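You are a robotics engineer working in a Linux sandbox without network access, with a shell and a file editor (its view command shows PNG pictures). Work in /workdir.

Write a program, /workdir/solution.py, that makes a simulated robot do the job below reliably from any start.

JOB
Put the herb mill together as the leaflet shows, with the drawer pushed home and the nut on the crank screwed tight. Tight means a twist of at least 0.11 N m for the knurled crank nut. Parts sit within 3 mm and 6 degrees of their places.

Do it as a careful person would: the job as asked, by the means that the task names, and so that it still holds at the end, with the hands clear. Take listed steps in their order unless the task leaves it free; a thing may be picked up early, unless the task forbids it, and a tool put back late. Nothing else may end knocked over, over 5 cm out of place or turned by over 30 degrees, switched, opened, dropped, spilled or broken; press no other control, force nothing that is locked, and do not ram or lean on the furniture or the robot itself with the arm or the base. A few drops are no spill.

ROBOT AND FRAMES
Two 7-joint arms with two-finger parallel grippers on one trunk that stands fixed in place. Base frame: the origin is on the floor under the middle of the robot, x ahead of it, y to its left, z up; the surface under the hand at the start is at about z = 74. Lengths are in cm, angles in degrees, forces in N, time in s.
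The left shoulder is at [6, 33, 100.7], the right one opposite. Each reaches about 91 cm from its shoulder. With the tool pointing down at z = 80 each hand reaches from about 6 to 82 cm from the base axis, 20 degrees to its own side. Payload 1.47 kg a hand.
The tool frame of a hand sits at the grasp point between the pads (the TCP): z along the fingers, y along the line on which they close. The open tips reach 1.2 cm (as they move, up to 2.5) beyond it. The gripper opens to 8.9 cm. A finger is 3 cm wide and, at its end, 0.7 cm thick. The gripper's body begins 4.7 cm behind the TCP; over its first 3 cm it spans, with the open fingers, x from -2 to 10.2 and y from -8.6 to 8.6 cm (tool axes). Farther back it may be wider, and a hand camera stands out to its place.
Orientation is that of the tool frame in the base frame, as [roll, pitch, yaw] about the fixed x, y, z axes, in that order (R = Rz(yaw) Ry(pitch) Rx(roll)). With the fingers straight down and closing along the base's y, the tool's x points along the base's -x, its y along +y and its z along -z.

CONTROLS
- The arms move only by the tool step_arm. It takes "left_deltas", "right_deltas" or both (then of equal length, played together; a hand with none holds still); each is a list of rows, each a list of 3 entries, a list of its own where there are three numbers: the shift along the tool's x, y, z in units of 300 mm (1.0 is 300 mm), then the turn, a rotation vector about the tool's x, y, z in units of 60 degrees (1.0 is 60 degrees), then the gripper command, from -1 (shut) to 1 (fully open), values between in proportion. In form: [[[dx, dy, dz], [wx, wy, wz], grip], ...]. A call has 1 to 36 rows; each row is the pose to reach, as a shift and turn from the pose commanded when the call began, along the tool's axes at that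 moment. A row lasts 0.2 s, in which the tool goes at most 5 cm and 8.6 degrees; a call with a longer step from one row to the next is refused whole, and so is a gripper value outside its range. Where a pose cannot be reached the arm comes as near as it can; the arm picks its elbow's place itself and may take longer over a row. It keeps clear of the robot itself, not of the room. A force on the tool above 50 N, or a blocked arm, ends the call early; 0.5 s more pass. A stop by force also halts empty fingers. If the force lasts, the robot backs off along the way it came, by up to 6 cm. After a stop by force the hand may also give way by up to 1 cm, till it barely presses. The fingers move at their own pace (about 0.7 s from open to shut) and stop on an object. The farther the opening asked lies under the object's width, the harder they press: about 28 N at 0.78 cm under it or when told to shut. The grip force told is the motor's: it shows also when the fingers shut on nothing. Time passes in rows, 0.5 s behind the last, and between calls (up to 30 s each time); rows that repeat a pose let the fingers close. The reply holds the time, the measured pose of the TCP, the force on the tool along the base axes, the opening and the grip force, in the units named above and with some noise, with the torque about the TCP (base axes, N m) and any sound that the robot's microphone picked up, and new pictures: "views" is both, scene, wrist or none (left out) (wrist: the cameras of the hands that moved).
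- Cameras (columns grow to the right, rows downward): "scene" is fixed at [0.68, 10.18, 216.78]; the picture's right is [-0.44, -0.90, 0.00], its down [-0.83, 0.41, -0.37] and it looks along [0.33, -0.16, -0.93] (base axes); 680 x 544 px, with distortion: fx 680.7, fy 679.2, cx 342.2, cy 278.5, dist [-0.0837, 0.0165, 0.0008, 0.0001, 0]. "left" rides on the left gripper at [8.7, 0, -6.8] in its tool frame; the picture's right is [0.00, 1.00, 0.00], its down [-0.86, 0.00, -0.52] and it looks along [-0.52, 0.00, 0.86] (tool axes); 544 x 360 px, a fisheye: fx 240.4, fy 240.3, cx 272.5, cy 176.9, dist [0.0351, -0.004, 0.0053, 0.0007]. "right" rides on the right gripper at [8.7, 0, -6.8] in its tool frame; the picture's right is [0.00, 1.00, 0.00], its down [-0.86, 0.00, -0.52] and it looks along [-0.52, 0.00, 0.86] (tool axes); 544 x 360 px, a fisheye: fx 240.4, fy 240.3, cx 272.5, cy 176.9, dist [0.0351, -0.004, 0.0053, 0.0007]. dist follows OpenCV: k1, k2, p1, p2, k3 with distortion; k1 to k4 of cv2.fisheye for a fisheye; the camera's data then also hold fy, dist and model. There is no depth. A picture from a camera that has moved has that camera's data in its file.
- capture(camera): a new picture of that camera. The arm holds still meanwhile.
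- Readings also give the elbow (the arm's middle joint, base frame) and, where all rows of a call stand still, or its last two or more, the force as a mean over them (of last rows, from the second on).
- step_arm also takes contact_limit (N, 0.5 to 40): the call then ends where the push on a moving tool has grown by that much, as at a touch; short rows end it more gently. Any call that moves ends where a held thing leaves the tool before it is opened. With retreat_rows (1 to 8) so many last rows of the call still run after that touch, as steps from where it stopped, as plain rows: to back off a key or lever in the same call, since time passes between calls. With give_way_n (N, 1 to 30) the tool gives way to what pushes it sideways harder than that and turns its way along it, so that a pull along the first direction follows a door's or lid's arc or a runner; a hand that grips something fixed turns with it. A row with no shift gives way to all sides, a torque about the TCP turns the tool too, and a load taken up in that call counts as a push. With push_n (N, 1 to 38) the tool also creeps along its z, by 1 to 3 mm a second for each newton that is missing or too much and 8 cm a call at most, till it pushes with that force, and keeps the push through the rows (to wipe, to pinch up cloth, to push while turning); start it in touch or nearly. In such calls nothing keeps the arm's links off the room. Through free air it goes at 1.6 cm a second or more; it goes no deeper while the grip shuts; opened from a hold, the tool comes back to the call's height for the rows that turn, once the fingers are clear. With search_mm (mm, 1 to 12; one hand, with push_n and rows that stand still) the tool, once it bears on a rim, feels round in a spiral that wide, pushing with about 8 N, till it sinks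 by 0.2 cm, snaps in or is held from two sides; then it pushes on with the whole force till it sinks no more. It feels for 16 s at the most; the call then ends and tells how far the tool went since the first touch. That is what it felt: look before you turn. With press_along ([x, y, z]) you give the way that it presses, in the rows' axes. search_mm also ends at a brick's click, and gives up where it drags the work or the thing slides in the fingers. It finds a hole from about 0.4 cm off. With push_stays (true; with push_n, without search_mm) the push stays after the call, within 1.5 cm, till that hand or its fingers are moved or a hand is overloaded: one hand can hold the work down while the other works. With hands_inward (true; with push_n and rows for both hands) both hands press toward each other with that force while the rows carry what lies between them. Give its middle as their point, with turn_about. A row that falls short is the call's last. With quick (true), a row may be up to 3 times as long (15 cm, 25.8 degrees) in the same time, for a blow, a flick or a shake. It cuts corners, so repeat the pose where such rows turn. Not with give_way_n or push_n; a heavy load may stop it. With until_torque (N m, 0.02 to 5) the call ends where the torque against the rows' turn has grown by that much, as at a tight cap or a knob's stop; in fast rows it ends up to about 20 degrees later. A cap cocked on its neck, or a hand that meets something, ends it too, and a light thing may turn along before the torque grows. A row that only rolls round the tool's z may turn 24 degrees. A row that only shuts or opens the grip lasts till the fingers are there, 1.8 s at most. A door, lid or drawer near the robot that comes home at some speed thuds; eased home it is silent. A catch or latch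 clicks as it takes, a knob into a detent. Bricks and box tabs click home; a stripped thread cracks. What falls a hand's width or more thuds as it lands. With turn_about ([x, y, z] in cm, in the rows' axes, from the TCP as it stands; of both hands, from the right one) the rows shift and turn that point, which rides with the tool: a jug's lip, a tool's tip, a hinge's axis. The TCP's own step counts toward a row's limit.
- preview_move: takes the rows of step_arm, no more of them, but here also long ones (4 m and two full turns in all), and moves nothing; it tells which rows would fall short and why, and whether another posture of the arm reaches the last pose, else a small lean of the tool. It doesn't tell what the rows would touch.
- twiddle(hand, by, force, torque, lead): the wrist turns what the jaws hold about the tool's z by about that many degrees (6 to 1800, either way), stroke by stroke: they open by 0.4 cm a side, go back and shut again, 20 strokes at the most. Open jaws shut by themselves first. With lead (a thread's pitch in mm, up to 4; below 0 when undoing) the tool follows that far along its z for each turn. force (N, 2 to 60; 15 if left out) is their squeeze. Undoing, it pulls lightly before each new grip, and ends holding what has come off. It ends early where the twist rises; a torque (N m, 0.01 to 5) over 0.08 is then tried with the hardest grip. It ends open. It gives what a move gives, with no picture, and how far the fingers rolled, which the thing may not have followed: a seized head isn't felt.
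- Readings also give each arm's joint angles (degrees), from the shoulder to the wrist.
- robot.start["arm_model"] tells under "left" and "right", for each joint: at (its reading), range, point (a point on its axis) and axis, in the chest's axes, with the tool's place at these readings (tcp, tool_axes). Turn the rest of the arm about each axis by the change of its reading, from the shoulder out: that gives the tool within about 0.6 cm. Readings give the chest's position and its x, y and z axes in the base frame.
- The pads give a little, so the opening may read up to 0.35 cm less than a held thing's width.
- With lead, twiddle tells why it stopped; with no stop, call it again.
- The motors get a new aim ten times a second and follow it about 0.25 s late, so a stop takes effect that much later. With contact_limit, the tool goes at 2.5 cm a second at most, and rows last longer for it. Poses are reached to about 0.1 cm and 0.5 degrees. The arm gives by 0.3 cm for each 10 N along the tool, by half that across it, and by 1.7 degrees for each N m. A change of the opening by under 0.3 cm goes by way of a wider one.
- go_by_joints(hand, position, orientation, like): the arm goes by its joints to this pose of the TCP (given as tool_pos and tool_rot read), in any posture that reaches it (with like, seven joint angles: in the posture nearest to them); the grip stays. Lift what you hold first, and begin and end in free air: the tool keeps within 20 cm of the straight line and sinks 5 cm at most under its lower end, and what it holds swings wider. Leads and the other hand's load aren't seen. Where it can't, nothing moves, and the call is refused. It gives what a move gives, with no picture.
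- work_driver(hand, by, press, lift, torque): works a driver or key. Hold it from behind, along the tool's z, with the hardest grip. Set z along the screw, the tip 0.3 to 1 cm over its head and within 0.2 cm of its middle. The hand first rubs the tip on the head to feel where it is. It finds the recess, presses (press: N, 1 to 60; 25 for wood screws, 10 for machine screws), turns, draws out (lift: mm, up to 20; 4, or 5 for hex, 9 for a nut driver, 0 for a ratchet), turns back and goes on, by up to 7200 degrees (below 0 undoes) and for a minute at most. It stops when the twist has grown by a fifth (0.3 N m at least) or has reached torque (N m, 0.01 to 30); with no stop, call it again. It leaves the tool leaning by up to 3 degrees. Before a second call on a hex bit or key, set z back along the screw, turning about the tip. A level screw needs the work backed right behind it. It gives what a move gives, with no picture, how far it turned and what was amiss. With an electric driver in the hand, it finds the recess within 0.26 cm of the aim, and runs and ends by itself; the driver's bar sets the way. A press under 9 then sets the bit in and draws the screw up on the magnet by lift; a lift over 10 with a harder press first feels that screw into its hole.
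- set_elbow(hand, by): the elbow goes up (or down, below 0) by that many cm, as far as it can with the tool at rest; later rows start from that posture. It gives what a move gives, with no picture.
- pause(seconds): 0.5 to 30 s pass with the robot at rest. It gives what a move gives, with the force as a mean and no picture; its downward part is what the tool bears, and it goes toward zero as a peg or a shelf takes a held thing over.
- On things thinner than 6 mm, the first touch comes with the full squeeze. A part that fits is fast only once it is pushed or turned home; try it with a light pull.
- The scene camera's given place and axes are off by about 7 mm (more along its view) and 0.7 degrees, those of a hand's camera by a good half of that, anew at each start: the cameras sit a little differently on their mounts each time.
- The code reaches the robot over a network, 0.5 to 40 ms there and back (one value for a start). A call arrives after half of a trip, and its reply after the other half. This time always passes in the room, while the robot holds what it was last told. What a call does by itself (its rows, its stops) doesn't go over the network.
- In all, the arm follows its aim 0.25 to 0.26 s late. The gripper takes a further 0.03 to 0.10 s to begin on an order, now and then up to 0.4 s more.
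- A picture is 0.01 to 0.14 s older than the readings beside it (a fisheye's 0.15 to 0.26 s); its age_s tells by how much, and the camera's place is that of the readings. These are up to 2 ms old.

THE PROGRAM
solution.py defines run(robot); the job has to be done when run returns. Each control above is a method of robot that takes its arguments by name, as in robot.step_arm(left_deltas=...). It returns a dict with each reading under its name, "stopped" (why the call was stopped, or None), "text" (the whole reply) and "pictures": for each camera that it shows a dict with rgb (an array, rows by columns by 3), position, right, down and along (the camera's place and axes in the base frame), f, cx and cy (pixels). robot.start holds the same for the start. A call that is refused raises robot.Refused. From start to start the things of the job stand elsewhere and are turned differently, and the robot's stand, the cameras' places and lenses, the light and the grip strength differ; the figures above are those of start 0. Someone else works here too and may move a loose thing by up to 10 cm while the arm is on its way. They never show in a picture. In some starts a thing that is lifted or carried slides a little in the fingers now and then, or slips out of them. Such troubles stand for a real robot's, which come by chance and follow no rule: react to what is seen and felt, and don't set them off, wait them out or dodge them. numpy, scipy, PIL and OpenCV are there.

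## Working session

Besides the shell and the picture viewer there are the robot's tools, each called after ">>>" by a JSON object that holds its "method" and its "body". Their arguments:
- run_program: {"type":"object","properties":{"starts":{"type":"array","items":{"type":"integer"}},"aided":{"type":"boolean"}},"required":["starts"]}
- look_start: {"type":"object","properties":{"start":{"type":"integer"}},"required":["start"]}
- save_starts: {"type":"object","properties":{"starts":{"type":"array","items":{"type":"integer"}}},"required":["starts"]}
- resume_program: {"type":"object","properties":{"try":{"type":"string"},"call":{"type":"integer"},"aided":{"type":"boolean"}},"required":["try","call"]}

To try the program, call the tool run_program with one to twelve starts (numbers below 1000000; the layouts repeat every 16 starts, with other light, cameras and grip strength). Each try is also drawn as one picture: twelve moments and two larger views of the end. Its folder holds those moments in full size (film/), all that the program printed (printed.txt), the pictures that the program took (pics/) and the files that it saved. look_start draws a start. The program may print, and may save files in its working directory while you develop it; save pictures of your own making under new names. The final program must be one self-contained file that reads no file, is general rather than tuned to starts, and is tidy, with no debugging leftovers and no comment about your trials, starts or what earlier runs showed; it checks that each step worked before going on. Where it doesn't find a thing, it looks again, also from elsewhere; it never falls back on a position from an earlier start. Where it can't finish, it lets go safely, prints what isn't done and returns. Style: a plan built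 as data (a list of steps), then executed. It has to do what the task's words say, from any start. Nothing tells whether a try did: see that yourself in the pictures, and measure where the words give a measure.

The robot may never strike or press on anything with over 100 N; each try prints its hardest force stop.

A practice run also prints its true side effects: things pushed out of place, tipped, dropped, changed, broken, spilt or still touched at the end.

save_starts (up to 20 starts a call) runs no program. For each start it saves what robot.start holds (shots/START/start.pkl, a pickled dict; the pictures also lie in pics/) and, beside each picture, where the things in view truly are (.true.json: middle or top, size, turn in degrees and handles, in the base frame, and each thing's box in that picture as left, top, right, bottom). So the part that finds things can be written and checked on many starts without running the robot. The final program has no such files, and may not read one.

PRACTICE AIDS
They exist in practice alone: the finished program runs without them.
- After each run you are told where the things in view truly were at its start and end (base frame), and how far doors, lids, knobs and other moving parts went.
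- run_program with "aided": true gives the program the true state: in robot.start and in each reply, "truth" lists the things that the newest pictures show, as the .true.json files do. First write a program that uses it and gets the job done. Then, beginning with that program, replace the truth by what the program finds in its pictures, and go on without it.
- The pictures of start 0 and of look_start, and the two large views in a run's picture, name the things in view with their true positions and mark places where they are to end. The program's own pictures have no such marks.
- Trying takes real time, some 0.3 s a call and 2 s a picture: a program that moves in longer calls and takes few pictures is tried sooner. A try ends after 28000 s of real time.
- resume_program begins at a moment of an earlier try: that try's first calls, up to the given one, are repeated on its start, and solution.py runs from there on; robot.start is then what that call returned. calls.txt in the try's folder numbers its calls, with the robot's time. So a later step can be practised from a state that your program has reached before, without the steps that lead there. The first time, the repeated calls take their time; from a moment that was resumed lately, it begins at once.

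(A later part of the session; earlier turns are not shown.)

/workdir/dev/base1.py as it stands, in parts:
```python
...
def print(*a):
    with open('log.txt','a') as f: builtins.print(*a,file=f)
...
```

```bash
cd /workdir && ls -la solution.py && wc -l solution.py && md5sum solution.py && python -c "import ast;ast.parse(open('solution.py').read());print('ok')" && grep -n "truth\|open(\|np.load\|imwrite\|\.save(" solution.py | head
```

```text
-rw-r--r-- 1 agent agent 108241 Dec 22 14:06 solution.py
2184 solution.py
1e4e0edd41812c571f5bcef75036e7bd  solution.py
ok
```

>>> {"method": "run_program", "body": {"starts": [190,191,192,193,194,195]}}

```text
start 190: the program ran to its end; ended at 956 s after 549 calls; force stops 0; side effects: none; picture: runs/028_start190/film.png
truly, at the start (base frame, cm): herb mill body middle [70.7, 15.4, 78.8], turned 68.0 degrees; powder drawer middle [51.4, 19.3, 76.2], turned 10.0 degrees; ring burr middle [80.2, 29.4, 75.1], turned -150.0 degrees; burr spindle middle [68.6, 33.2, 81.4], turned -90.0 degrees; brass hopper middle [59.9, -12.2, 77.6], turned -50.0 degrees; hopper cover middle [76.7, -23.2, 75.5], turned 166.0 degrees; mill crank middle [55.0, 6.1, 75.9], turned -24.0 degrees; knurled crank nut middle [56.6, -24.8, 75.7], turned -148.0 degrees; burr board middle [64.1, 41.2, 75.5], turned -90.0 degrees
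truly, at the end (base frame, cm): herb mill body middle [53.2, 6.8, 78.8], turned 48.0 degrees; powder drawer middle [55.0, 5.3, 78.4], turned 48.0 degrees; ring burr middle [53.3, 6.9, 84.1], turned -132.0 degrees; brass hopper middle [53.3, 6.8, 87.0], turned -47.0 degrees; hopper cover middle [53.3, 6.9, 90.4], turned 145.0 degrees; mill crank middle [55.6, 9.8, 93.6], turned 51.0 degrees; knurled crank nut middle [53.3, 6.9, 93.6], turned -3.0 degrees; burr board middle [64.1, 41.2, 75.5], turned -90.0 degrees; crank board middle [64.1, -20.8, 74.5], turned -95.0 degrees
slide the drawer into the body: the drawer has shifted in the fingers
seat the ring burr in the notches: the ring burr slipped out of the fingers
put the cover on: the cover slipped out of the fingers
start the nut on its thread: the nut slipped out of the fingers
The herb mill is put together.

start 191: the program ran to its end; ended at 628 s after 352 calls; force stops 0; side effects: none; picture: runs/028_start191/film.png
truly, at the start (base frame, cm): herb mill body middle [54.9, 19.7, 78.8], turned -165.0 degrees; powder drawer middle [59.7, 53.8, 77.0], turned 70.0 degrees; ring burr middle [68.8, 15.3, 75.1], turned -72.0 degrees; burr spindle middle [61.3, 40.3, 81.4], turned -100.0 degrees; brass hopper middle [39.9, -19.7, 76.8], turned 153.0 degrees; hopper cover middle [66.9, -24.4, 76.0], turned -12.0 degrees; mill crank middle [57.5, -18.7, 76.7], turned -36.0 degrees; knurled crank nut middle [60.4, 6.2, 74.9], turned -132.0 degrees; crank board middle [61.9, -13.2, 74.5], turned -100.0 degrees
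truly, at the end (base frame, cm): herb mill body middle [47.6, 14.1, 78.8], turned -167.0 degrees; powder drawer middle [47.1, 16.3, 78.4], turned -167.0 degrees; ring burr middle [47.6, 14.1, 84.1], turned -165.0 degrees; brass hopper middle [47.6, 14.1, 87.0], turned 166.0 degrees; hopper cover middle [47.6, 14.1, 90.4], turned -1.0 degrees; mill crank middle [44.1, 13.0, 93.6], turned -163.0 degrees; knurled crank nut middle [47.6, 14.1, 93.6], turned -1.0 degrees; burr board middle [58.4, 48.9, 75.5], turned -100.0 degrees; crank board middle [61.9, -13.2, 74.5], turned -100.0 degrees
put the hopper on: the hopper is no longer where it was
The herb mill is put together.

start 192: the program ran to its end; ended at 584 s after 339 calls; force stops 0; side effects: none; picture: runs/028_start192/film.png
truly, at the start (base frame, cm): herb mill body middle [58.1, -1.8, 78.8], turned 71.0 degrees; powder drawer middle [62.0, 29.5, 77.0], turned -90.0 degrees; ring burr middle [36.7, 8.2, 75.1], turned -85.0 degrees; burr spindle middle [66.6, 14.0, 81.4], turned -90.0 degrees; brass hopper middle [57.2, -15.6, 76.8], turned -14.0 degrees; hopper cover middle [45.7, -18.0, 75.2], turned 97.0 degrees; mill crank middle [40.4, -39.0, 75.9], turned 28.0 degrees; knurled crank nut middle [57.2, -32.8, 75.7], turned 138.0 degrees; burr board middle [62.1, 22.0, 75.5], turned -90.0 degrees; crank board middle [61.1, -35.2, 74.5], turned -87.0 degrees
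truly, at the end (base frame, cm): herb mill body middle [48.8, 0.4, 78.8], turned 69.0 degrees; powder drawer middle [50.9, -0.5, 78.4], turned 69.0 degrees; ring burr middle [48.8, 0.4, 84.1], turned 68.0 degrees; brass hopper middle [48.9, 0.4, 87.0], turned 10.0 degrees; hopper cover middle [48.8, 0.4, 90.4], turned 128.0 degrees; mill crank middle [49.9, 3.9, 93.6], turned 72.0 degrees; knurled crank nut middle [48.8, 0.4, 93.6], turned -139.0 degrees; crank board middle [61.1, -35.2, 74.5], turned -87.0 degrees; burr board middle [62.1, 22.0, 75.5], turned -90.0 degrees; mill leaflet middle [88.4, -24.8, 87.3], turned -84.0 degrees
The herb mill is put together.

start 193: the program ran to its end; ended at 662 s after 369 calls; force stops 0; side effects: none; picture: runs/028_start193/film.png
truly, at the start (base frame, cm): herb mill body middle [69.5, -0.9, 78.8], turned -131.0 degrees; powder drawer middle [64.7, 31.3, 77.0], turned -89.0 degrees; ring burr middle [76.4, 27.1, 75.8], turned -9.0 degrees; burr spindle middle [69.6, 15.9, 81.4], turned -89.0 degrees; brass hopper middle [53.6, -15.2, 76.8], turned -85.0 degrees; hopper cover middle [77.6, -32.1, 75.2], turned 82.0 degrees; mill crank middle [77.0, -20.9, 75.9], turned 91.0 degrees; knurled crank nut middle [72.1, -45.4, 75.7], turned 132.0 degrees
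truly, at the end (base frame, cm): herb mill body middle [58.4, -0.3, 78.8], turned -132.0 degrees; powder drawer middle [56.7, 1.3, 78.4], turned -132.0 degrees; ring burr middle [58.4, -0.4, 84.1], turned 48.0 degrees; brass hopper middle [58.4, -0.3, 87.0], turned -82.0 degrees; hopper cover middle [58.4, -0.3, 90.4], turned 44.0 degrees; mill crank middle [56.1, -3.2, 93.6], turned -128.0 degrees; knurled crank nut middle [58.4, -0.3, 93.6], turned -176.0 degrees; crank board middle [62.4, -36.0, 74.5], turned -83.0 degrees; burr board middle [64.9, 23.8, 75.5], turned -89.0 degrees
The herb mill is put together.

start 194: the program ran to its end; ended at 782 s after 442 calls; force stops 0; side effects: none; picture: runs/028_start194/film.png
truly, at the start (base frame, cm): herb mill body middle [60.5, 0.1, 78.8], turned 82.0 degrees; powder drawer middle [52.9, 37.5, 77.0], turned -84.0 degrees; ring burr middle [70.5, 20.3, 75.1], turned 121.0 degrees; burr spindle middle [59.1, 22.6, 81.4], turned -84.0 degrees; brass hopper middle [62.6, -31.9, 77.6], turned -40.0 degrees; hopper cover middle [69.1, -14.9, 75.2], turned 143.0 degrees; mill crank middle [48.2, 6.0, 75.9], turned 95.0 degrees; knurled crank nut middle [37.1, -31.1, 74.9], turned -117.0 degrees; crank board middle [59.7, -34.4, 74.5], turned -90.0 degrees; burr board middle [53.8, 30.1, 75.5], turned -84.0 degrees
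truly, at the end (base frame, cm): herb mill body middle [52.5, 2.5, 78.8], turned 84.0 degrees; powder drawer middle [54.8, 2.4, 78.4], turned 84.0 degrees; ring burr middle [52.5, 2.6, 84.1], turned 85.0 degrees; brass hopper middle [52.5, 2.5, 87.0], turned -14.0 degrees; hopper cover middle [52.5, 2.5, 90.4], turned -174.0 degrees; mill crank middle [52.7, 6.2, 93.6], turned 86.0 degrees; knurled crank nut middle [52.5, 2.6, 93.6], turned -34.0 degrees; crank board middle [59.7, -34.3, 74.5], turned -90.0 degrees; burr board middle [53.8, 30.1, 75.5], turned -84.0 degrees
put the hopper on: the hopper slipped out of the fingers
put the crank on the square: the crank is no longer where it was
start the nut on its thread: the nut slipped out of the fingers
The herb mill is put together.

start 195: the program ran to its end; ended at 575 s after 331 calls; force stops 0; side effects: none; picture: runs/028_start195/film.png
truly, at the start (base frame, cm): herb mill body middle [58.5, -1.3, 78.8], turned -86.0 degrees; powder drawer middle [67.6, 30.7, 77.0], turned -72.0 degrees; ring burr middle [44.2, 8.5, 75.1], turned -7.0 degrees; burr spindle middle [67.8, 19.7, 81.4], turned -102.0 degrees; brass hopper middle [45.6, -3.6, 76.8], turned 35.0 degrees; hopper cover middle [53.4, -38.9, 76.0], turned -113.0 degrees; mill crank middle [72.7, 3.1, 75.9], turned 97.0 degrees; knurled crank nut middle [51.1, -14.1, 74.9], turned -33.0 degrees; crank board middle [59.4, -32.6, 74.5], turned -96.0 degrees
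truly, at the end (base frame, cm): herb mill body middle [58.5, -1.3, 78.8], turned -86.0 degrees; powder drawer middle [56.2, -1.4, 78.4], turned -86.0 degrees; ring burr middle [58.6, -1.3, 84.1], turned 94.0 degrees; brass hopper middle [58.6, -1.3, 87.0], turned 70.0 degrees; hopper cover middle [58.6, -1.3, 90.4], turned -65.0 degrees; mill crank middle [59.1, -5.0, 93.6], turned -82.0 degrees; knurled crank nut middle [58.6, -1.3, 93.6], turned -111.0 degrees; crank board middle [59.4, -32.6, 74.5], turned -96.0 degrees; burr board middle [65.1, 28.5, 75.5], turned -102.0 degrees; mill leaflet middle [87.4, -24.8, 87.3], turned -87.0 degrees
seat the ring burr in the notches: the ring burr is no longer where it was
The herb mill is put together.
```

>>> {"method": "run_program", "body": {"starts": [196,197,198,199,200,201]}}

```text
start 196: the program ran to its end; ended at 579 s after 334 calls; force stops 0; side effects: none; picture: runs/029_start196/film.png
truly, at the start (base frame, cm): herb mill body middle [58.7, -3.7, 78.8], turned -68.0 degrees; powder drawer middle [72.4, 2.4, 76.2], turned -180.0 degrees; ring burr middle [42.8, -13.1, 75.1], turned -1.0 degrees; burr spindle middle [67.7, 20.8, 81.4], turned -65.0 degrees; brass hopper middle [65.1, -18.9, 76.8], turned 62.0 degrees; hopper cover middle [42.6, -27.6, 75.2], turned 77.0 degrees; mill crank middle [38.7, -49.3, 75.9], turned 33.0 degrees; knurled crank nut middle [66.2, -48.3, 75.7], turned -65.0 degrees; crank board middle [61.8, -39.8, 74.5], turned -90.0 degrees
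truly, at the end (base frame, cm): herb mill body middle [58.7, -3.7, 78.8], turned -68.0 degrees; powder drawer middle [56.5, -4.5, 78.4], turned -68.0 degrees; ring burr middle [58.7, -3.7, 84.1], turned 111.0 degrees; brass hopper middle [58.7, -3.7, 87.0], turned 83.0 degrees; hopper cover middle [58.7, -3.8, 90.4], turned 97.0 degrees; mill crank middle [60.2, -7.1, 93.6], turned -65.0 degrees; knurled crank nut middle [58.7, -3.7, 93.6], turned -107.0 degrees; crank board middle [61.8, -39.8, 74.5], turned -90.0 degrees; burr board middle [60.2, 26.1, 75.5], turned -65.0 degrees
The herb mill is put together.

start 197: the program ran to its end; ended at 4064 s after 1955 calls; force stops 0; side effects: none; picture: runs/029_start197/film.png
truly, at the start (base frame, cm): herb mill body middle [61.2, 15.0, 78.8], turned -101.0 degrees; powder drawer middle [69.6, 51.0, 77.0], turned -93.0 degrees; ring burr middle [74.4, 8.9, 75.1], turned 103.0 degrees; burr spindle middle [73.3, 35.3, 81.4], turned -93.0 degrees; brass hopper middle [68.4, -15.1, 77.6], turned -77.0 degrees; hopper cover middle [71.9, 0.5, 75.2], turned -5.0 degrees; mill crank middle [44.1, -0.6, 75.9], turned -5.0 degrees; knurled crank nut middle [71.1, -29.3, 75.7], turned -85.0 degrees; burr board middle [69.3, 43.5, 75.5], turned -93.0 degrees; crank board middle [63.2, -18.6, 74.5], turned -87.0 degrees
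truly, at the end (base frame, cm): herb mill body middle [52.4, 10.5, 78.8], turned -101.0 degrees; powder drawer middle [50.1, 10.9, 78.4], turned -101.0 degrees; ring burr middle [52.4, 10.5, 84.1], turned 78.0 degrees; burr spindle middle [79.7, 34.6, 75.5], turned -93.0 degrees; brass hopper middle [68.4, -15.1, 77.6], turned -77.0 degrees; hopper cover middle [71.9, 0.5, 75.2], turned -5.0 degrees; mill crank middle [44.1, -0.6, 75.9], turned -5.0 degrees; knurled crank nut middle [71.1, -29.3, 75.7], turned -85.0 degrees; burr board middle [64.9, 32.4, 75.5], turned -119.0 degrees; crank board middle [63.2, -18.6, 74.5], turned -87.0 degrees
slide the drawer into the body: the drawer slipped out of the fingers
set the spindle through the ring: the spindle has shifted in the fingers
set the spindle through the ring: the spindle slipped out of the fingers
set the spindle through the ring: a move ended early: the arm does not reach that far
set the spindle through the ring: not found: spindle
set the spindle through the ring: not found: spindle
set the spindle through the ring: not found: spindle
set the spindle through the ring: the spindle is no longer where it was
set the spindle through the ring: not found: spindle
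set the spindle through the ring: not found: spindle
set the spindle through the ring: not found: spindle
set the spindle through the ring: not found: spindle
set the spindle through the ring: not found: spindle
set the spindle through the ring: not found: spindle
set the spindle through the ring: not found: spindle
set the spindle through the ring: not found: spindle
set the spindle through the ring: not found: spindle
set the spindle through the ring: not found: spindle
set the spindle through the ring: not found: spindle
set the spindle through the ring: not found: spindle
set the spindle through the ring: not found: spindle
Not done: set the spindle through the ring; put the hopper on; put the cover on; put the crank on the square; start the nut on its thread; screw the nut tight; turn the crank to the side; check the finished mill

start 198: the program ran to its end; ended at 1156 s after 600 calls; force stops 0; side effects: none; picture: runs/029_start198/film.png
truly, at the start (base frame, cm): herb mill body middle [53.5, -3.2, 78.8], turned 51.0 degrees; powder drawer middle [59.4, 33.5, 77.0], turned -92.0 degrees; ring burr middle [70.9, 22.3, 75.7], turned -69.0 degrees; burr spindle middle [63.5, 17.8, 81.4], turned -92.0 degrees; brass hopper middle [68.2, 5.1, 76.8], turned 71.0 degrees; hopper cover middle [62.8, -28.6, 76.0], turned 179.0 degrees; mill crank middle [43.8, -30.0, 75.9], turned -47.0 degrees; knurled crank nut middle [61.9, -37.0, 75.7], turned 74.0 degrees
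truly, at the end (base frame, cm): herb mill body middle [53.5, -3.2, 78.8], turned 51.0 degrees; powder drawer middle [55.3, -4.6, 78.4], turned 51.0 degrees; ring burr middle [53.4, -3.2, 84.1], turned -129.0 degrees; brass hopper middle [53.4, -3.1, 87.0], turned 32.0 degrees; hopper cover middle [53.4, -3.1, 90.4], turned -127.0 degrees; mill crank middle [55.6, -0.1, 93.6], turned 55.0 degrees; knurled crank nut middle [53.5, -3.2, 93.6], turned 64.0 degrees; crank board middle [60.7, -29.7, 74.5], turned -91.0 degrees; burr board middle [59.3, 26.0, 75.5], turned -92.0 degrees; mill leaflet middle [88.7, -26.5, 87.3], turned -99.0 degrees
set the spindle through the ring: the spindle slipped out of the fingers
set the spindle through the ring: the spindle has slid in the fingers
set the spindle through the ring: the spindle slipped out of the fingers
The herb mill is put together.

start 199: the program ran to its end; ended at 669 s after 376 calls; force stops 0; side effects: none; picture: runs/029_start199/film.png
truly, at the start (base frame, cm): herb mill body middle [73.1, 17.4, 78.8], turned -11.0 degrees; powder drawer middle [65.5, 53.6, 77.0], turned 164.0 degrees; ring burr middle [54.1, 16.5, 75.1], turned 104.0 degrees; burr spindle middle [66.3, 36.7, 81.4], turned -107.0 degrees; brass hopper middle [67.2, -18.8, 77.6], turned -33.0 degrees; hopper cover middle [78.6, 3.8, 75.2], turned 15.0 degrees; mill crank middle [61.2, -0.7, 75.9], turned -107.0 degrees; knurled crank nut middle [73.0, -10.2, 75.7], turned 174.0 degrees
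truly, at the end (base frame, cm): herb mill body middle [54.1, 8.5, 78.8], turned -13.0 degrees; powder drawer middle [53.7, 6.3, 78.4], turned -13.0 degrees; ring burr middle [54.0, 8.4, 84.1], turned 167.0 degrees; brass hopper middle [54.0, 8.5, 87.0], turned 1.0 degrees; hopper cover middle [54.1, 8.5, 90.4], turned 47.0 degrees; mill crank middle [57.7, 8.0, 93.6], turned -8.0 degrees; knurled crank nut middle [54.1, 8.5, 93.6], turned -68.0 degrees; burr board middle [64.3, 45.7, 75.5], turned -107.0 degrees; crank board middle [71.0, -19.1, 74.5], turned -106.0 degrees
The herb mill is put together.

start 200: the program ran to its end; ended at 711 s after 394 calls; force stops 0; side effects: none; picture: runs/029_start200/film.png
truly, at the start (base frame, cm): herb mill body middle [42.6, 10.3, 78.8], turned -112.0 degrees; powder drawer middle [63.7, 49.7, 77.0], turned -88.0 degrees; ring burr middle [59.8, 17.5, 75.1], turned -35.0 degrees; burr spindle middle [68.8, 34.4, 81.4], turned -88.0 degrees; brass hopper middle [66.1, 5.7, 76.8], turned -76.0 degrees; hopper cover middle [56.6, -26.5, 76.0], turned -46.0 degrees; mill crank middle [41.2, -10.4, 75.9], turned -119.0 degrees; knurled crank nut middle [74.0, -6.9, 74.9], turned -76.0 degrees; crank board middle [59.1, -16.8, 74.5], turned -90.0 degrees
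truly, at the end (base frame, cm): herb mill body middle [42.6, 10.3, 78.8], turned -112.0 degrees; powder drawer middle [40.4, 11.1, 78.4], turned -112.0 degrees; ring burr middle [42.6, 10.3, 84.1], turned -113.0 degrees; brass hopper middle [42.7, 10.3, 87.0], turned -98.0 degrees; hopper cover middle [42.6, 10.3, 90.4], turned 17.0 degrees; mill crank middle [41.4, 6.7, 93.6], turned -108.0 degrees; knurled crank nut middle [42.6, 10.3, 93.6], turned 178.0 degrees; burr board middle [64.0, 42.2, 75.5], turned -88.0 degrees; crank board middle [59.1, -16.8, 74.5], turned -90.0 degrees
slide the drawer into the body: the drawer is no longer where it was
seat the ring burr in the notches: the ring burr slipped out of the fingers
The herb mill is put together.

start 201: the program ran to its end; ended at 715 s after 416 calls; force stops 0; side effects: none; picture: runs/029_start201/film.png
truly, at the start (base frame, cm): herb mill body middle [65.8, -7.1, 78.8], turned -58.0 degrees; powder drawer middle [57.7, 32.3, 77.0], turned -152.0 degrees; ring burr middle [47.6, -6.1, 75.1], turned 21.0 degrees; burr spindle middle [64.5, 17.7, 81.4], turned -75.0 degrees; brass hopper middle [46.1, -52.1, 76.8], turned -20.0 degrees; hopper cover middle [67.0, -39.0, 76.0], turned -98.0 degrees; mill crank middle [61.2, -24.1, 76.7], turned 140.0 degrees; knurled crank nut middle [43.0, -26.8, 74.9], turned 20.0 degrees; burr board middle [58.1, 24.3, 75.5], turned -75.0 degrees
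truly, at the end (base frame, cm): herb mill body middle [58.0, -2.0, 78.8], turned -59.0 degrees; powder drawer middle [56.1, -3.2, 78.4], turned -59.0 degrees; ring burr middle [58.0, -2.0, 84.1], turned 121.0 degrees; brass hopper middle [58.1, -2.0, 87.0], turned 4.0 degrees; hopper cover middle [58.0, -2.0, 90.4], turned -67.0 degrees; mill crank middle [60.2, -5.1, 93.6], turned -55.0 degrees; knurled crank nut middle [58.0, -2.0, 93.6], turned 50.0 degrees; crank board middle [62.2, -32.5, 74.5], turned -90.0 degrees; burr board middle [58.1, 24.3, 75.5], turned -75.0 degrees; mill leaflet middle [89.1, -27.9, 87.3], turned -84.0 degrees
set the spindle through the ring: the spindle has slid in the fingers
put the hopper on: the hopper is no longer where it was
start the nut on its thread: the nut slipped out of the fingers
The herb mill is put together.
```

View /workdir/runs/029_start197/film.png

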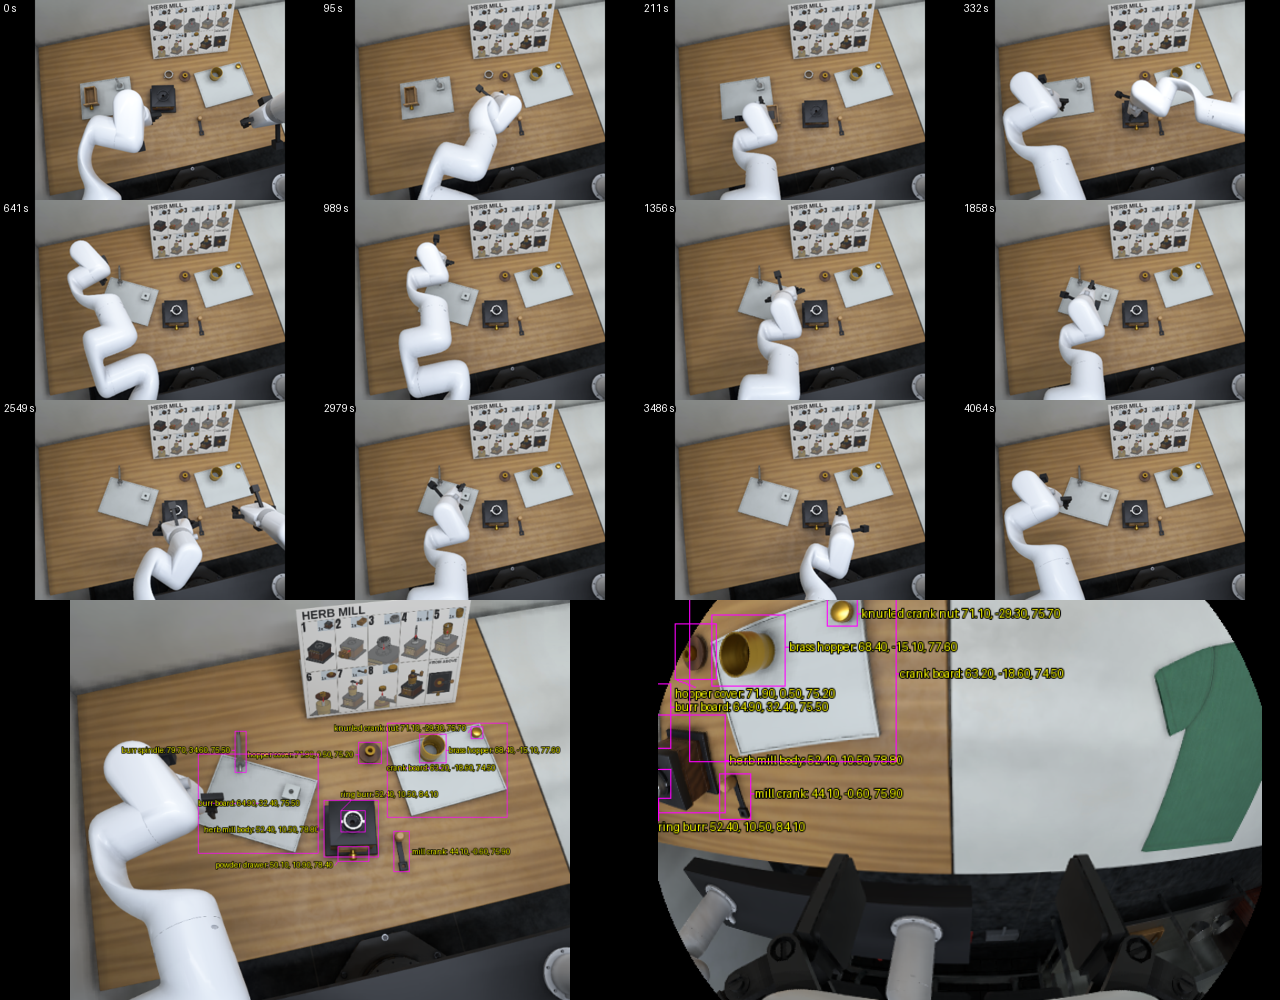

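```bash
cd /workdir && ls runs/029_start197 && ls runs/029_start197/pics | wc -l && sed -n 1,260p runs/029_start197/calls.txt | cut -c1-170
```

```text
calls.txt
film
film.png
pics
printed.txt
solution.py
1864
1 6.2 s step_arm
2 8.1 s go_by_joints
3 14.3 s step_arm
4 15.9 s go_by_joints
5 18.4 s step_arm
6 18.5 s capture
7 18.5 s capture
8 21.5 s step_arm
9 21.5 s capture
10 21.5 s capture
11 24.9 s step_arm
12 24.9 s capture
13 25.0 s capture
14 27.9 s step_arm
15 28.0 s capture
16 28.0 s capture
17 33.1 s step_arm
18 34.4 s go_by_joints
19 37.9 s step_arm
20 37.9 s capture
21 41.9 s step_arm
22 41.9 s capture
23 45.9 s step_arm
24 45.9 s capture
25 50.3 s step_arm
26 56.1 s step_arm
27 56.1 s capture
28 60.3 s step_arm
29 60.3 s capture
30 64.5 s step_arm
31 64.5 s capture
32 70.8 s step_arm
33 74.5 s step_arm
34 74.5 s capture
35 86.0 s step_arm
36 86.0 s capture
37 87.8 s step_arm
38 90.3 s step_arm
39 95.3 s step_arm
40 96.7 s step_arm
41 97.5 s step_arm
42 98.4 s step_arm
43 100.9 s step_arm
44 101.0 s capture
45 104.9 s step_arm
46 105.0 s capture
47 108.9 s step_arm
48 108.9 s capture
49 113.5 s step_arm
50 118.9 s step_arm
51 118.9 s capture
52 122.9 s step_arm
53 122.9 s capture
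54 126.8 s step_arm
55 126.9 s capture
56 132.5 s step_arm
57 133.9 s go_by_joints
58 136.7 s step_arm
59 136.7 s capture
60 139.7 s step_arm
61 139.8 s capture
62 140.5 s step_arm
63 142.7 s step_arm
64 143.4 s step_arm
65 144.1 s step_arm
66 145.0 s step_arm
67 145.7 s step_arm
68 147.4 s step_arm
69 150.6 s step_arm
70 151.3 s step_arm
71 155.1 s step_arm
72 158.2 s step_arm
73 158.2 s capture
74 158.3 s capture
75 161.2 s step_arm
76 161.3 s capture
77 161.3 s capture
78 164.7 s step_arm
79 164.7 s capture
80 164.7 s capture
81 167.7 s step_arm
82 167.7 s capture
83 167.7 s capture
84 175.8 s step_arm
85 177.1 s go_by_joints
86 181.0 s step_arm
87 181.1 s capture
88 185.0 s step_arm
89 185.1 s capture
90 189.0 s step_arm
91 189.1 s capture
92 196.9 s step_arm
93 196.9 s capture
94 199.2 s step_arm
95 199.3 s capture
96 203.3 s step_arm
97 203.3 s capture
98 211.2 s step_arm
99 211.2 s capture
100 215.2 s step_arm
101 215.2 s capture
102 219.2 s step_arm
103 219.2 s capture
104 225.4 s step_arm
105 225.4 s capture
106 226.2 s step_arm
107 228.3 s step_arm
108 229.1 s step_arm
109 229.8 s step_arm
110 230.5 s step_arm
111 231.2 s step_arm
112 232.9 s step_arm
113 235.6 s step_arm
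114 238.1 s step_arm
115 239.0 s step_arm
116 240.3 s step_arm
117 243.1 s step_arm
118 243.1 s capture
119 245.9 s step_arm
120 245.9 s capture
121 246.7 s step_arm
122 248.9 s step_arm
123 249.6 s step_arm
124 250.3 s step_arm
125 251.1 s step_arm
126 252.7 s step_arm
127 256.6 s step_arm
128 256.7 s capture
129 257.5 s step_arm
130 258.2 s step_arm
131 260.4 s step_arm
132 263.7 s step_arm
133 264.6 s step_arm
134 266.0 s step_arm
135 268.1 s step_arm
136 270.6 s step_arm
137 275.0 s step_arm
138 275.7 s step_arm
139 276.9 s step_arm
140 279.4 s step_arm
141 279.4 s capture
142 283.2 s step_arm
143 283.3 s capture
144 286.5 s step_arm
145 286.5 s capture
146 287.3 s step_arm
147 289.4 s step_arm
148 290.1 s step_arm
149 290.9 s step_arm
150 291.6 s step_arm
151 292.3 s step_arm
152 294.0 s step_arm
153 298.1 s step_arm
154 300.4 s step_arm
155 301.3 s step_arm
156 302.6 s step_arm
157 308.2 s step_arm
158 312.4 s step_arm
159 312.4 s capture
160 315.1 s step_arm
161 315.1 s capture
162 315.9 s step_arm
163 318.0 s step_arm
164 318.7 s step_arm
165 319.4 s step_arm
166 320.2 s step_arm
167 320.9 s step_arm
168 322.6 s step_arm
169 325.9 s step_arm
170 325.9 s capture
171 326.9 s step_arm
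172 327.7 s step_arm
173 328.4 s step_arm
174 329.1 s step_arm
175 331.1 s step_arm
176 332.1 s step_arm
177 334.0 s step_arm
178 334.0 s capture
179 339.4 s step_arm
180 342.6 s step_arm
181 342.6 s capture
182 346.0 s step_arm
183 346.1 s capture
184 346.8 s step_arm
185 348.9 s step_arm
186 349.7 s step_arm
187 350.4 s step_arm
188 351.1 s step_arm
189 351.9 s step_arm
190 353.0 s step_arm
191 357.0 s step_arm
192 357.0 s capture
193 361.2 s step_arm
194 361.2 s capture
195 362.6 s step_arm
196 363.4 s step_arm
197 364.1 s step_arm
198 364.8 s step_arm
199 366.0 s step_arm
200 366.7 s step_arm
201 367.8 s step_arm
202 368.6 s step_arm
203 369.3 s step_arm
204 370.0 s step_arm
205 371.3 s step_arm
206 372.2 s step_arm
207 372.9 s step_arm
208 373.7 s step_arm
209 374.4 s step_arm
210 375.1 s step_arm
211 376.4 s step_arm
212 377.3 s step_arm
213 378.1 s step_arm
214 378.8 s step_arm
215 379.5 s step_arm
216 380.2 s step_arm
217 381.7 s step_arm
218 382.6 s step_arm
219 383.3 s step_arm
220 384.0 s step_arm
221 384.8 s step_arm
222 385.5 s step_arm
223 386.5 s step_arm
224 387.3 s step_arm
225 388.0 s step_arm
226 388.9 s step_arm
227 389.7 s step_arm
228 390.4 s step_arm
229 391.4 s step_arm
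230 392.1 s step_arm
231 392.9 s step_arm
232 393.6 s step_arm
233 394.9 s step_arm
234 395.6 s step_arm
235 397.1 s step_arm
236 397.8 s step_arm
237 398.6 s step_arm
238 403.1 s step_arm
239 404.3 s go_by_joints
240 407.4 s step_arm
241 407.5 s capture
242 407.5 s capture
243 410.5 s step_arm
244 410.5 s capture
245 410.5 s capture
246 413.9 s step_arm
247 413.9 s capture
248 414.0 s capture
249 416.9 s step_arm
250 417.0 s capture
251 417.0 s capture
252 426.5 s step_arm
253 427.6 s go_by_joints
254 432.0 s step_arm
255 432.0 s capture
256 435.4 s step_arm
257 435.5 s capture
258 439.7 s step_arm
259 439.7 s capture
260 446.9 s step_arm
```

```bash
cd /workdir && cp solution.py solution_batch029.py.bak && cp -r src src_batch029 && wc -l src/*.py && cat build.sh && ls dev
```

```text
   105 src/1_core.py
   119 src/2_shapes.py
   129 src/2b_parts.py
   229 src/3_vision.py
   130 src/3b_hunt.py
   161 src/4_arms.py
   276 src/5_scene.py
   315 src/6_planning.py
   720 src/7_job.py
  2184 total
#!/bin/bash
cd /workdir
cat src/1_core.py src/2_shapes.py src/2b_parts.py src/3_vision.py src/3b_hunt.py src/4_arms.py src/5_scene.py src/6_planning.py src/7_job.py > solution.py
[ "$1" = dev ] && cat dev/harness.py $2 >> solution.py
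python3 -c "import ast;ast.parse(open('solution.py').read())" && wc -l solution.py
all.sh
base0.py
base1.py
cal.pkl
cal2.pkl
cal3.pkl
col1.py
elb.py
exp1.py
exp2.py
exp3.py
exp4.py
exp5.py
exp6.py
exp7.py
exp8.py
exp_drop.py
exp_hand.py
fake.py
fit0.py
geo.py
harness.py
ik.py
kin.py
lay.py
lg.py
lg.sh
lq.sh
m1.py
m2.py
m3.py
m4.py
m5.py
m6.py
m7.py
mont.py
off.py
slips.py
sub.py
t1.py
t10.py
t11.py
t12.py
t13.py
t14.py
t15.py
t16.py
t17.py
t18.py
t19.py
t2.py
t20.py
t21.py
t22.py
t23.py
t24.py
t25.py
t26.py
t27.py
t28.py
t29.py
t3.py
t30.py
t31.py
t32.py
t33.py
t34.py
t35.py
t4.py
t5.py
t6.py
t7.py
t8.py
t9.py
x_side.py
x_square.py
```

```bash
cd /workdir && cat src/7_job.py | sed -n 1,380p
```

```text
# ------------------------------------------------------------------------------------------ job

# Where the cameras look down from: x, the distance to the hand's own side and the height over the table.
STATIONS = ((48, 42, 37), (68, 42, 34), (68, 15, 34), (48, 15, 37))
MORE_STATIONS = ((42, 28, 40), (58, 50, 34), (58, 28, 32), (78, 28, 32), (58, 13, 32))

WIGGLES = [radius * towards(angle) for radius, step in ((0, 360), (0.13, 90), (0.27, 60), (0.45, 45))
           for angle in range(0, 360, step)]
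NOWHERE = np.zeros(GRID, bool)

# The thread's pitch, how far over its seat the nut meets the thread, one stroke's turn and the final twist in N m.
PITCH, THREAD_START, STROKE, TIGHT = 0.125, 0.82, 170, 0.15

# The crank has play on the square. Stopped this far short, both it and the spindle are within their limits.
CRANK_END = 3.5

# Until the nut is tight, the weight of the knob tilts the crank by this much.
CRANK_SAG = 8

# When a step fails again and again, the cameras look from elsewhere: turned and leant by this much more.
SIDESTEPS = ((0, 0), (45, -15), (-45, 15), (-45, -15), (45, 15), (0, -25))


class Job:
    """The skills that the plan is made of. Each raises Setback when its own check fails."""

    def __init__(self, robot):
        self.robot, self.arms, self.scene = robot, Arms(robot), Scene()
        self.mounts = {hand: MOUNT for hand in HANDS}
        self.calibrated = False
        self.held = None
        self.sidestep = SIDESTEPS[0]

    # moving

    def travel(self, goals, opening=None):
        """Takes hands to poses, over whatever is in between."""
        heights, paths = self.scene.ceiling(), {}
        for hand, goal in goals.items():
            carrying = self.held is not None and self.held.hand == hand
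            clouds = [hand_cloud(round(self.arms.width(hand), 1))]
            if carrying:
                clouds.append(self.held.cloud())
            elif opening is not None:
                self.arms.grip[hand] = opening
                clouds.append(hand_cloud(opening))
            paths[hand] = plan_route(heights, hand, self.arms.sweep(hand, goal), np.vstack(clouds), carrying)
        stopped = self.arms.play(paths)
        self.check_hold()
        if stopped:
            raise Setback(f"a move ended early: {stopped}")
        for hand in goals:
            self.arms.tuck_elbow(hand)

    def park(self, hand):
        if norm(origin(self.arms.aim[hand]) - origin(REST[hand])) > 1:
            self.travel({hand: REST[hand]})
            self.arms.straighten(hand)

    def bring(self, hand, goal, opening=None):
        """One hand goes to work while the other keeps out of its way."""
        self.park(OTHER[hand])
        if self.held is None and self.arms.winding(hand) > 60:
            self.park(hand)
        self.travel({hand: goal}, opening)

    def descend(self, hand, goal, opening, complaint):
        """Brings an empty hand over a pose and feels its way down to it."""
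        self.bring(hand, shift(z=HOVER) @ goal, opening)
        if self.arms.move(hand, goal, step=0.5, contact_limit=4):
            self.arms.nudge(hand, HOVER * UP)
            raise Setback(complaint)

    def check_hold(self):
        """Notices when the held part has dropped, or hangs from the fingers by something else."""
        grasp, arms, scene = self.held, self.arms, self.scene
        if grasp is None or abs(arms.width(grasp.hand) - grasp.grip.width) < 0.5:
            return
        scene.lose(grasp.name, arms.pose(grasp.hand) @ inverse(grasp.tool))
        tips = place(arms.pose(grasp.hand), (0, 0, tip(0)))
        if SPINDLE in scene.seated and norm(tips - place(scene.pose(SPINDLE), (0, 0, 10))) < 4:
            self.release(2 * HOVER)
            raise Setback(f"the {grasp.name} slipped out of the fingers round the spindle")
        arms.set_grip(grasp.hand, 0)
        width = arms.width(grasp.hand)
        if width < 0.15:
            self.held = None
            raise Setback(f"the {grasp.name} slipped out of the fingers")
        grasp.grip, grasp.sag = replace(grasp.grip, width=width, opening=min(width + 3, FULL_OPENING)), 8
        raise Setback(f"the {grasp.name} hangs askew in the fingers")

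    def release(self, rise=HOVER):
        hand, grip = self.held.hand, self.held.grip
        self.held = None
        self.arms.set_grip(hand, min(grip.opening, grip.width + 1.6))
        self.arms.nudge(hand, rise * UP, step=2, hold=1)

    # looking

    def shoot(self, hand):
        picture = self.robot.capture(camera=hand)["pictures"][hand]
        return View(picture, hand, self.arms.pose(hand), self.arms.width(hand), self.mounts)

    def look(self, hand, target, distance, subject, turned=0, lean=30):
        turned, lean = np.add((turned, lean), self.sidestep)
        self.bring(hand, plan_viewpoint(self.scene, hand, target, distance, subject, turned, lean), FULL_OPENING)
        return self.shoot(hand)

    def look_around(self, hand, target, subject, offset=0):
        """Close views of a point from the left, the front and the right."""
        wishes = (85 - offset, 10), (offset, 45), (-85 + offset, 10)
        return [self.look(hand, target, 22, subject, turned=turned, lean=lean) for turned, lean in wishes]

    def tour(self, stations):
        """Both cameras look straight down on the table from a few places, mirrored left and right."""
        views, heights, camera_down = [], self.scene.ceiling(), pointing(0, leaning(31, 0))
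        for x, y, height in stations:
            goals = {}
            for hand in HANDS:
                goal = aimed(np.array([x, y * SIDE[hand], TABLE]), height, camera_down)
                rise = lift_needed(heights, hand, goal, hand_cloud(FULL_OPENING)) + TRAVEL_GAP
                if rise < 10:
                    goals[hand] = shift(z=max(rise, 0)) @ goal
            if goals:
                self.travel(goals, FULL_OPENING)
            views += [self.shoot(hand) for hand in goals]
        return views

    def survey(self):
        """Finds the body and all loose parts anew; what is missed is sought from other places."""
        scene, views = self.scene, []
        scene.complete = False
        for stations in (STATIONS, MORE_STATIONS):
            for hand in HANDS:
                self.park(hand)
            views += self.tour(stations)
            scene.map_table(views)
            body = scene.search_body(views)
            missing = [BODY]
            if body is not None:
                moved = inverse(scene.poses.get(BODY, body)) @ body
                if not self.calibrated or norm(origin(moved)) > 0.7 or norm(turn_of(moved)) > 6:
                    self.study_body(body, views)
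                    scene.map_table(views)
                missing = scene.find_parts(views)
                if stations is MORE_STATIONS or set(missing) <= set(scene.fallen):
                    missing = [name for name in missing if not self.track_down(name, views)]
            if not missing:
                scene.complete = True
                return
        raise Setback(f"not found: {', '.join(missing)}")

    def study_body(self, body, earlier=()):
        """Measures the body from all round. The first time, this also calibrates both cameras."""
        scene, views = self.scene, list(earlier)
        scene.poses[BODY] = body
        for hand in HANDS:
            views += self.look_around(hand, origin(body) + 6 * UP, scene.mill())
        if self.calibrated:
            body, support = scene.measure(BODY, views, body, (1, 1, 0, 0, 0, 5), (20, 12, 8, 5, 3, 2, 2))
        else:
            self.mounts.update({hand: MOUNT for hand in HANDS})
            for chosen, reaches in ((earlier, (8, 5, 3)), (views, (8, 5, 3, 2, 2))):
                body, support = fit(chosen, SHAPES[BODY], body, (1, 1, 0, 0, 0, 5), reaches, mount_slack=6 * [0.4])
        if support < 0.45:
            raise Setback("the body does not match what the cameras see")
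        scene.poses[BODY] = body
        if not self.calibrated:
            self.find_mouth(views)
            self.calibrated = True

    def find_mouth(self, views):
        """The notches of the collar give the body's x axis, and the label on its front tells which way."""
        scene, body = self.scene, self.scene.pose(BODY)
        quarters = round(wrap(yaw_of(scene.best_turn(BODY, views, body, [])) - yaw_of(body)) / 90)
        faces = [body @ turn(z=90 * quarters + by) for by in (0, 180)]
        for distance, turned in ((16, 0), (20, 60), (20, -60)):
            target = min((place(face, (0, -distance, 8)) for face in faces), key=lambda point: point[0])
            views = [*views, self.look(nearest_hand(target), target, 20, [BODY], turned=turned)]
            evidence = [label_evidence(views, face) for face in faces]
            if abs(evidence[0] - evidence[1]) > 0.015:
                scene.poses[BODY] = faces[int(np.argmax(evidence))]
                return
        raise Setback("the front of the body cannot be made out")

    def update(self, name, view):
        """Measures a loose part again. Returns whether it is still about where it was."""
        before = self.scene.pose(name)
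        if not is_flat(before):
            return self.scene.measure(name, [view], before, NEAR, (3, 2))[1] > 0.33
        pose, support = self.scene.measure(name, [view], before, FLAT, (8, 5, 3, 2, 2))
        if support < 0.4:
            return False
        self.scene.poses[name] = pose if name != SPINDLE else shift(*origin(pose) - origin(before)) @ before
        return True

    def track_down(self, name, views):
        """Looks for a part wherever the views hint at it, and where it fell."""
        scene, tried = self.scene, []
        points = scene.suspects(name, views)
        points[1:1] = [scene.fallen[name]] if name in scene.fallen else []
        for point in points:
            if len(tried) < 3 and all(norm((point - other)[:2]) > 4 for other in tried):
                tried.append(point)
                if self.examine(name, point):
                    return True
        return False

    def examine(self, name, point):
        """Makes out from several sides how a part near a point lies. Returns whether it is there."""
        scene, views, radius = self.scene, [], 10
        scene.forget(name)
        point = np.r_[point[:2], min(point[2], scene.heights(0.25)[cells_of(point)] + 6)]
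        for count in range(3):
            hand = OTHER[nearest_hand(point)] if count == 1 and abs(point[1]) < 12 else nearest_hand(point)
            with suppress(Setback):
                views += self.look_around(hand, point, [], 30 * count)
            hits = scene.hunt(name, views[-6:], point, radius) if views else []
            if hits and hits[0][0] > 0.05:
                score, support, pose = hits[0]
                middle = place(pose, SHAPES[name].middle)
                if norm(middle - point) < 3 and score > 0.15 and support > 0.5:
                    scene.note(name, pose)
                    return True
                point, radius = middle, 5
        return False

    def glance(self, name):
        """Looks at a part and checks that neither it nor one of its neighbours has been moved."""
        scene = self.scene
        middle = place(scene.pose(name), SHAPES[name].middle)
        if name in scene.fallen or not is_flat(scene.pose(name)):
            if not self.examine(name, middle):
                raise Setback(f"the {name} is no longer where it was")
            return
        view = self.look(nearest_hand(middle), middle, 25, [name])
        others = [other for other in scene.poses if other != name and scene.in_plain_sight(other, view)]
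        if not self.update(name, view) or any(
                scene.measure(other, [view], scene.pose(other), FREE, (3, 2))[1] < 0.33 for other in others):
            raise Setback("something has been moved")
        if name == RING:
            scene.poses[RING] = scene.best_turn(RING, [view], scene.pose(RING), scene.things([RING]))

    def check_body(self, view, held=()):
        """Checks that the body has not been moved. A view from above also refines its pose."""
        scene, before = self.scene, self.scene.pose(BODY)
        if view.shows(place(before, SHAPES[BODY].points)).mean() > 0.25:
            body, support = scene.measure(BODY, [view], before, (0.2, 0.2, 0, 0, 0, 0.3), (4, 3, 2, 2), held=held)
            if support < 0.35:
                raise Setback("the body is no longer where it was")
            if angle_between(view.tool[:3, 2], -UP) < 40:
                scene.poses[BODY] = body

    def check_seat(self, name, view, seat):
        """Measures a part on the mill and checks that it is down in its seat."""
        scene = self.scene
        slack = 0.15, 0.15, 0.5, 2, 8 if name == CRANK else 2, 4
        pose, support = scene.measure(name, [view], seat, slack, pivot=seat)
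        if support < 0.35 or pose[2, 3] - seat[2, 3] > PARTS[name].last_gap + 0.15:
            scene.forget(name)
            scene.lose(name, seat)
            raise Setback(f"the {name} is not in its seat")
        scene.seat(name, shift(*origin(seat) - origin(pose)) @ pose)

    # taking and putting

    def pick(self, name, goals, fitting):
        """Takes a part for one of the goals. Returns False if no grasp suits."""
        scene, arms = self.scene, self.arms
        for _ in range(3):
            grasp = plan_grasp(scene, name, goals, fitting)
            if grasp is None:
                return False
            hand, before = grasp.hand, scene.pose(name)
            self.bring(hand, shift(z=HOVER) @ before @ grasp.tool, grasp.grip.opening)
            if not self.update(name, self.shoot(hand)):
                raise Setback(f"the {name} is no longer where it was")
            change = inverse(before) @ scene.pose(name)
            if norm(origin(change)) < 0.4 and norm(turn_of(change)) < 8:
                break
        else:
            raise Setback(f"the {name} cannot be pinned down")
        tool = scene.pose(name) @ grasp.tool
        arms.move(hand, shift(z=HOVER - 1) @ tool)
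        if arms.move(hand, tool, step=0.5, contact_limit=5) and norm(origin(arms.pose(hand)) - origin(tool)) > 0.3:
            arms.nudge(hand, HOVER * UP)
            raise Setback(f"the fingers met something on their way to the {name}")
        arms.home_in(hand, tool, (0, 0, tip(grasp.grip.width)))
        arms.set_grip(hand, 0)
        self.held = grasp
        if abs(arms.width(hand) - grasp.grip.width) > 0.35:
            self.release()
            raise Setback(f"the fingers missed the {name}")
        scene.forget(name)
        return True

    def check_in_hand(self):
        """Measures how the held part sits in the fingers. A change too slight for a slide counts by half."""
        grasp, scene = self.held, self.scene
        view = self.shoot(grasp.hand)
        pose, pads = view.tool @ inverse(grasp.tool), view.tool @ shift(z=tip(grasp.grip.width) - 0.5)
        kept, kept_support = scene.measure(grasp.name, [view], pose, NEAR, (3, 2, 2), pads)
        slides = product((0, 0.5, 1, 1.5), (0, 12, -12)) if kept_support < 0.6 else [(0, 0)]
        starts = [shift(z=-sag) @ pads @ turn(y=swing) @ inverse(pads) @ pose for sag, swing in slides]
        trials = [scene.measure(grasp.name, [view], start, SLIDING, (7, 4, 3, 2, 2), pads) for start in starts]
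        seen, support = max(trials, key=lambda trial: trial[1])
        if support < 0.4:
            raise Setback(f"the {grasp.name} has shifted in the fingers")
        slide = inverse(pose) @ seen
        if support < kept_support + 0.08 or (norm(origin(slide)) < 0.25 and norm(turn_of(slide)) < 2.5):
            seen = shift(*(origin(kept) - origin(pose)) / 2) @ pose
        grasp.tool = inverse(seen) @ view.tool
        return view

    def insert(self, seat, lead_in):
        """Feels the held part into a seat, trying a little to each side whenever it lands on a rim."""
        arms, hand, tool, name = self.arms, self.held.hand, self.held.tool, self.held.name
        part = PARTS[name]
        lever, axis, gap = place(inverse(tool), part.nose), seat[:3, :3] @ part.way, lead_in
        across = np.array([[1, 0, 0], np.cross(part.way, [1, 0, 0])])
        pattern = [shift(*wiggle[:2] @ across) for wiggle in WIGGLES]
        pattern[5:5] = [turn(z=by) for by in part.twists]
        tries, rim = list(pattern), lead_in
        while tries:
            offset = tries.pop(0)
            if gap > 1.6 and abs(yaw_of(offset)) > 0:
                continue
            goal = seat @ offset @ tool
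            arms.home_in(hand, shift(*-gap * axis) @ goal, lever, axis)
            arms.move(hand, shift(*0.6 * axis) @ goal, step=0.25, contact_limit=3)
            self.check_hold()
            left = (origin(goal) - origin(arms.pose(hand))) @ axis
            if left < part.last_gap:
                return
            if left < rim - 0.8:
                seat, tries, rim = seat @ offset, pattern[1:], left
            gap = min(left + 0.35, lead_in)
            arms.nudge(hand, -0.4 * axis)
        arms.nudge(hand, -(lead_in + 1 - gap) * axis, step=0.5)
        raise Setback(f"the {name} does not go in")

    def put_down(self):
        """Sets the held part down at its goal on the table, or the spindle back in its stand."""
        grasp, arms = self.held, self.arms
        upright = tilt_of(grasp.goal) < 1
        into_stand = grasp.name == SPINDLE and upright
        self.bring(grasp.hand, shift(z=grasp.sag + (4 if into_stand else 2.2)) @ grasp.goal @ grasp.tool)
        if into_stand:
            self.check_in_hand()
            self.insert(grasp.goal, 2.5)
        else:
            arms.move(grasp.hand, shift(z=-1) @ grasp.goal @ grasp.tool, step=0.3, contact_limit=3)
        self.scene.poses[grasp.name] = grasp.goal
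        if not upright:
            self.scene.lose(grasp.name, grasp.goal)
        self.release()

    def set_aside(self, name, site, keep_out):
        """Moves a part to a bare spot, where it stands level and is easy to take."""
        if self.pick(name, plan_spots(self.scene, name, site, keep_out), fitting=False):
            self.put_down()
        else:
            self.shove(name)

    def shove(self, name):
        hand, start, end = plan_shove(self.scene, name)
        self.descend(hand, start, 0.0, f"the fingers did not get behind the {name}")
        self.arms.move(hand, end, step=0.5, contact_limit=8)
        way = origin(self.arms.pose(hand)) - origin(start)
        self.arms.nudge(hand, -way / max(norm(way), 1))
        self.arms.nudge(hand, HOVER * UP)
        self.scene.poses[name] = shift(*0.8 * way[:2]) @ self.scene.pose(name)
        self.scene.lose(name, self.scene.pose(name))

    def runway(self):
        body = self.scene.pose(BODY)
        return NOWHERE if DRAWER in self.scene.seated else work_area(body, body)
```

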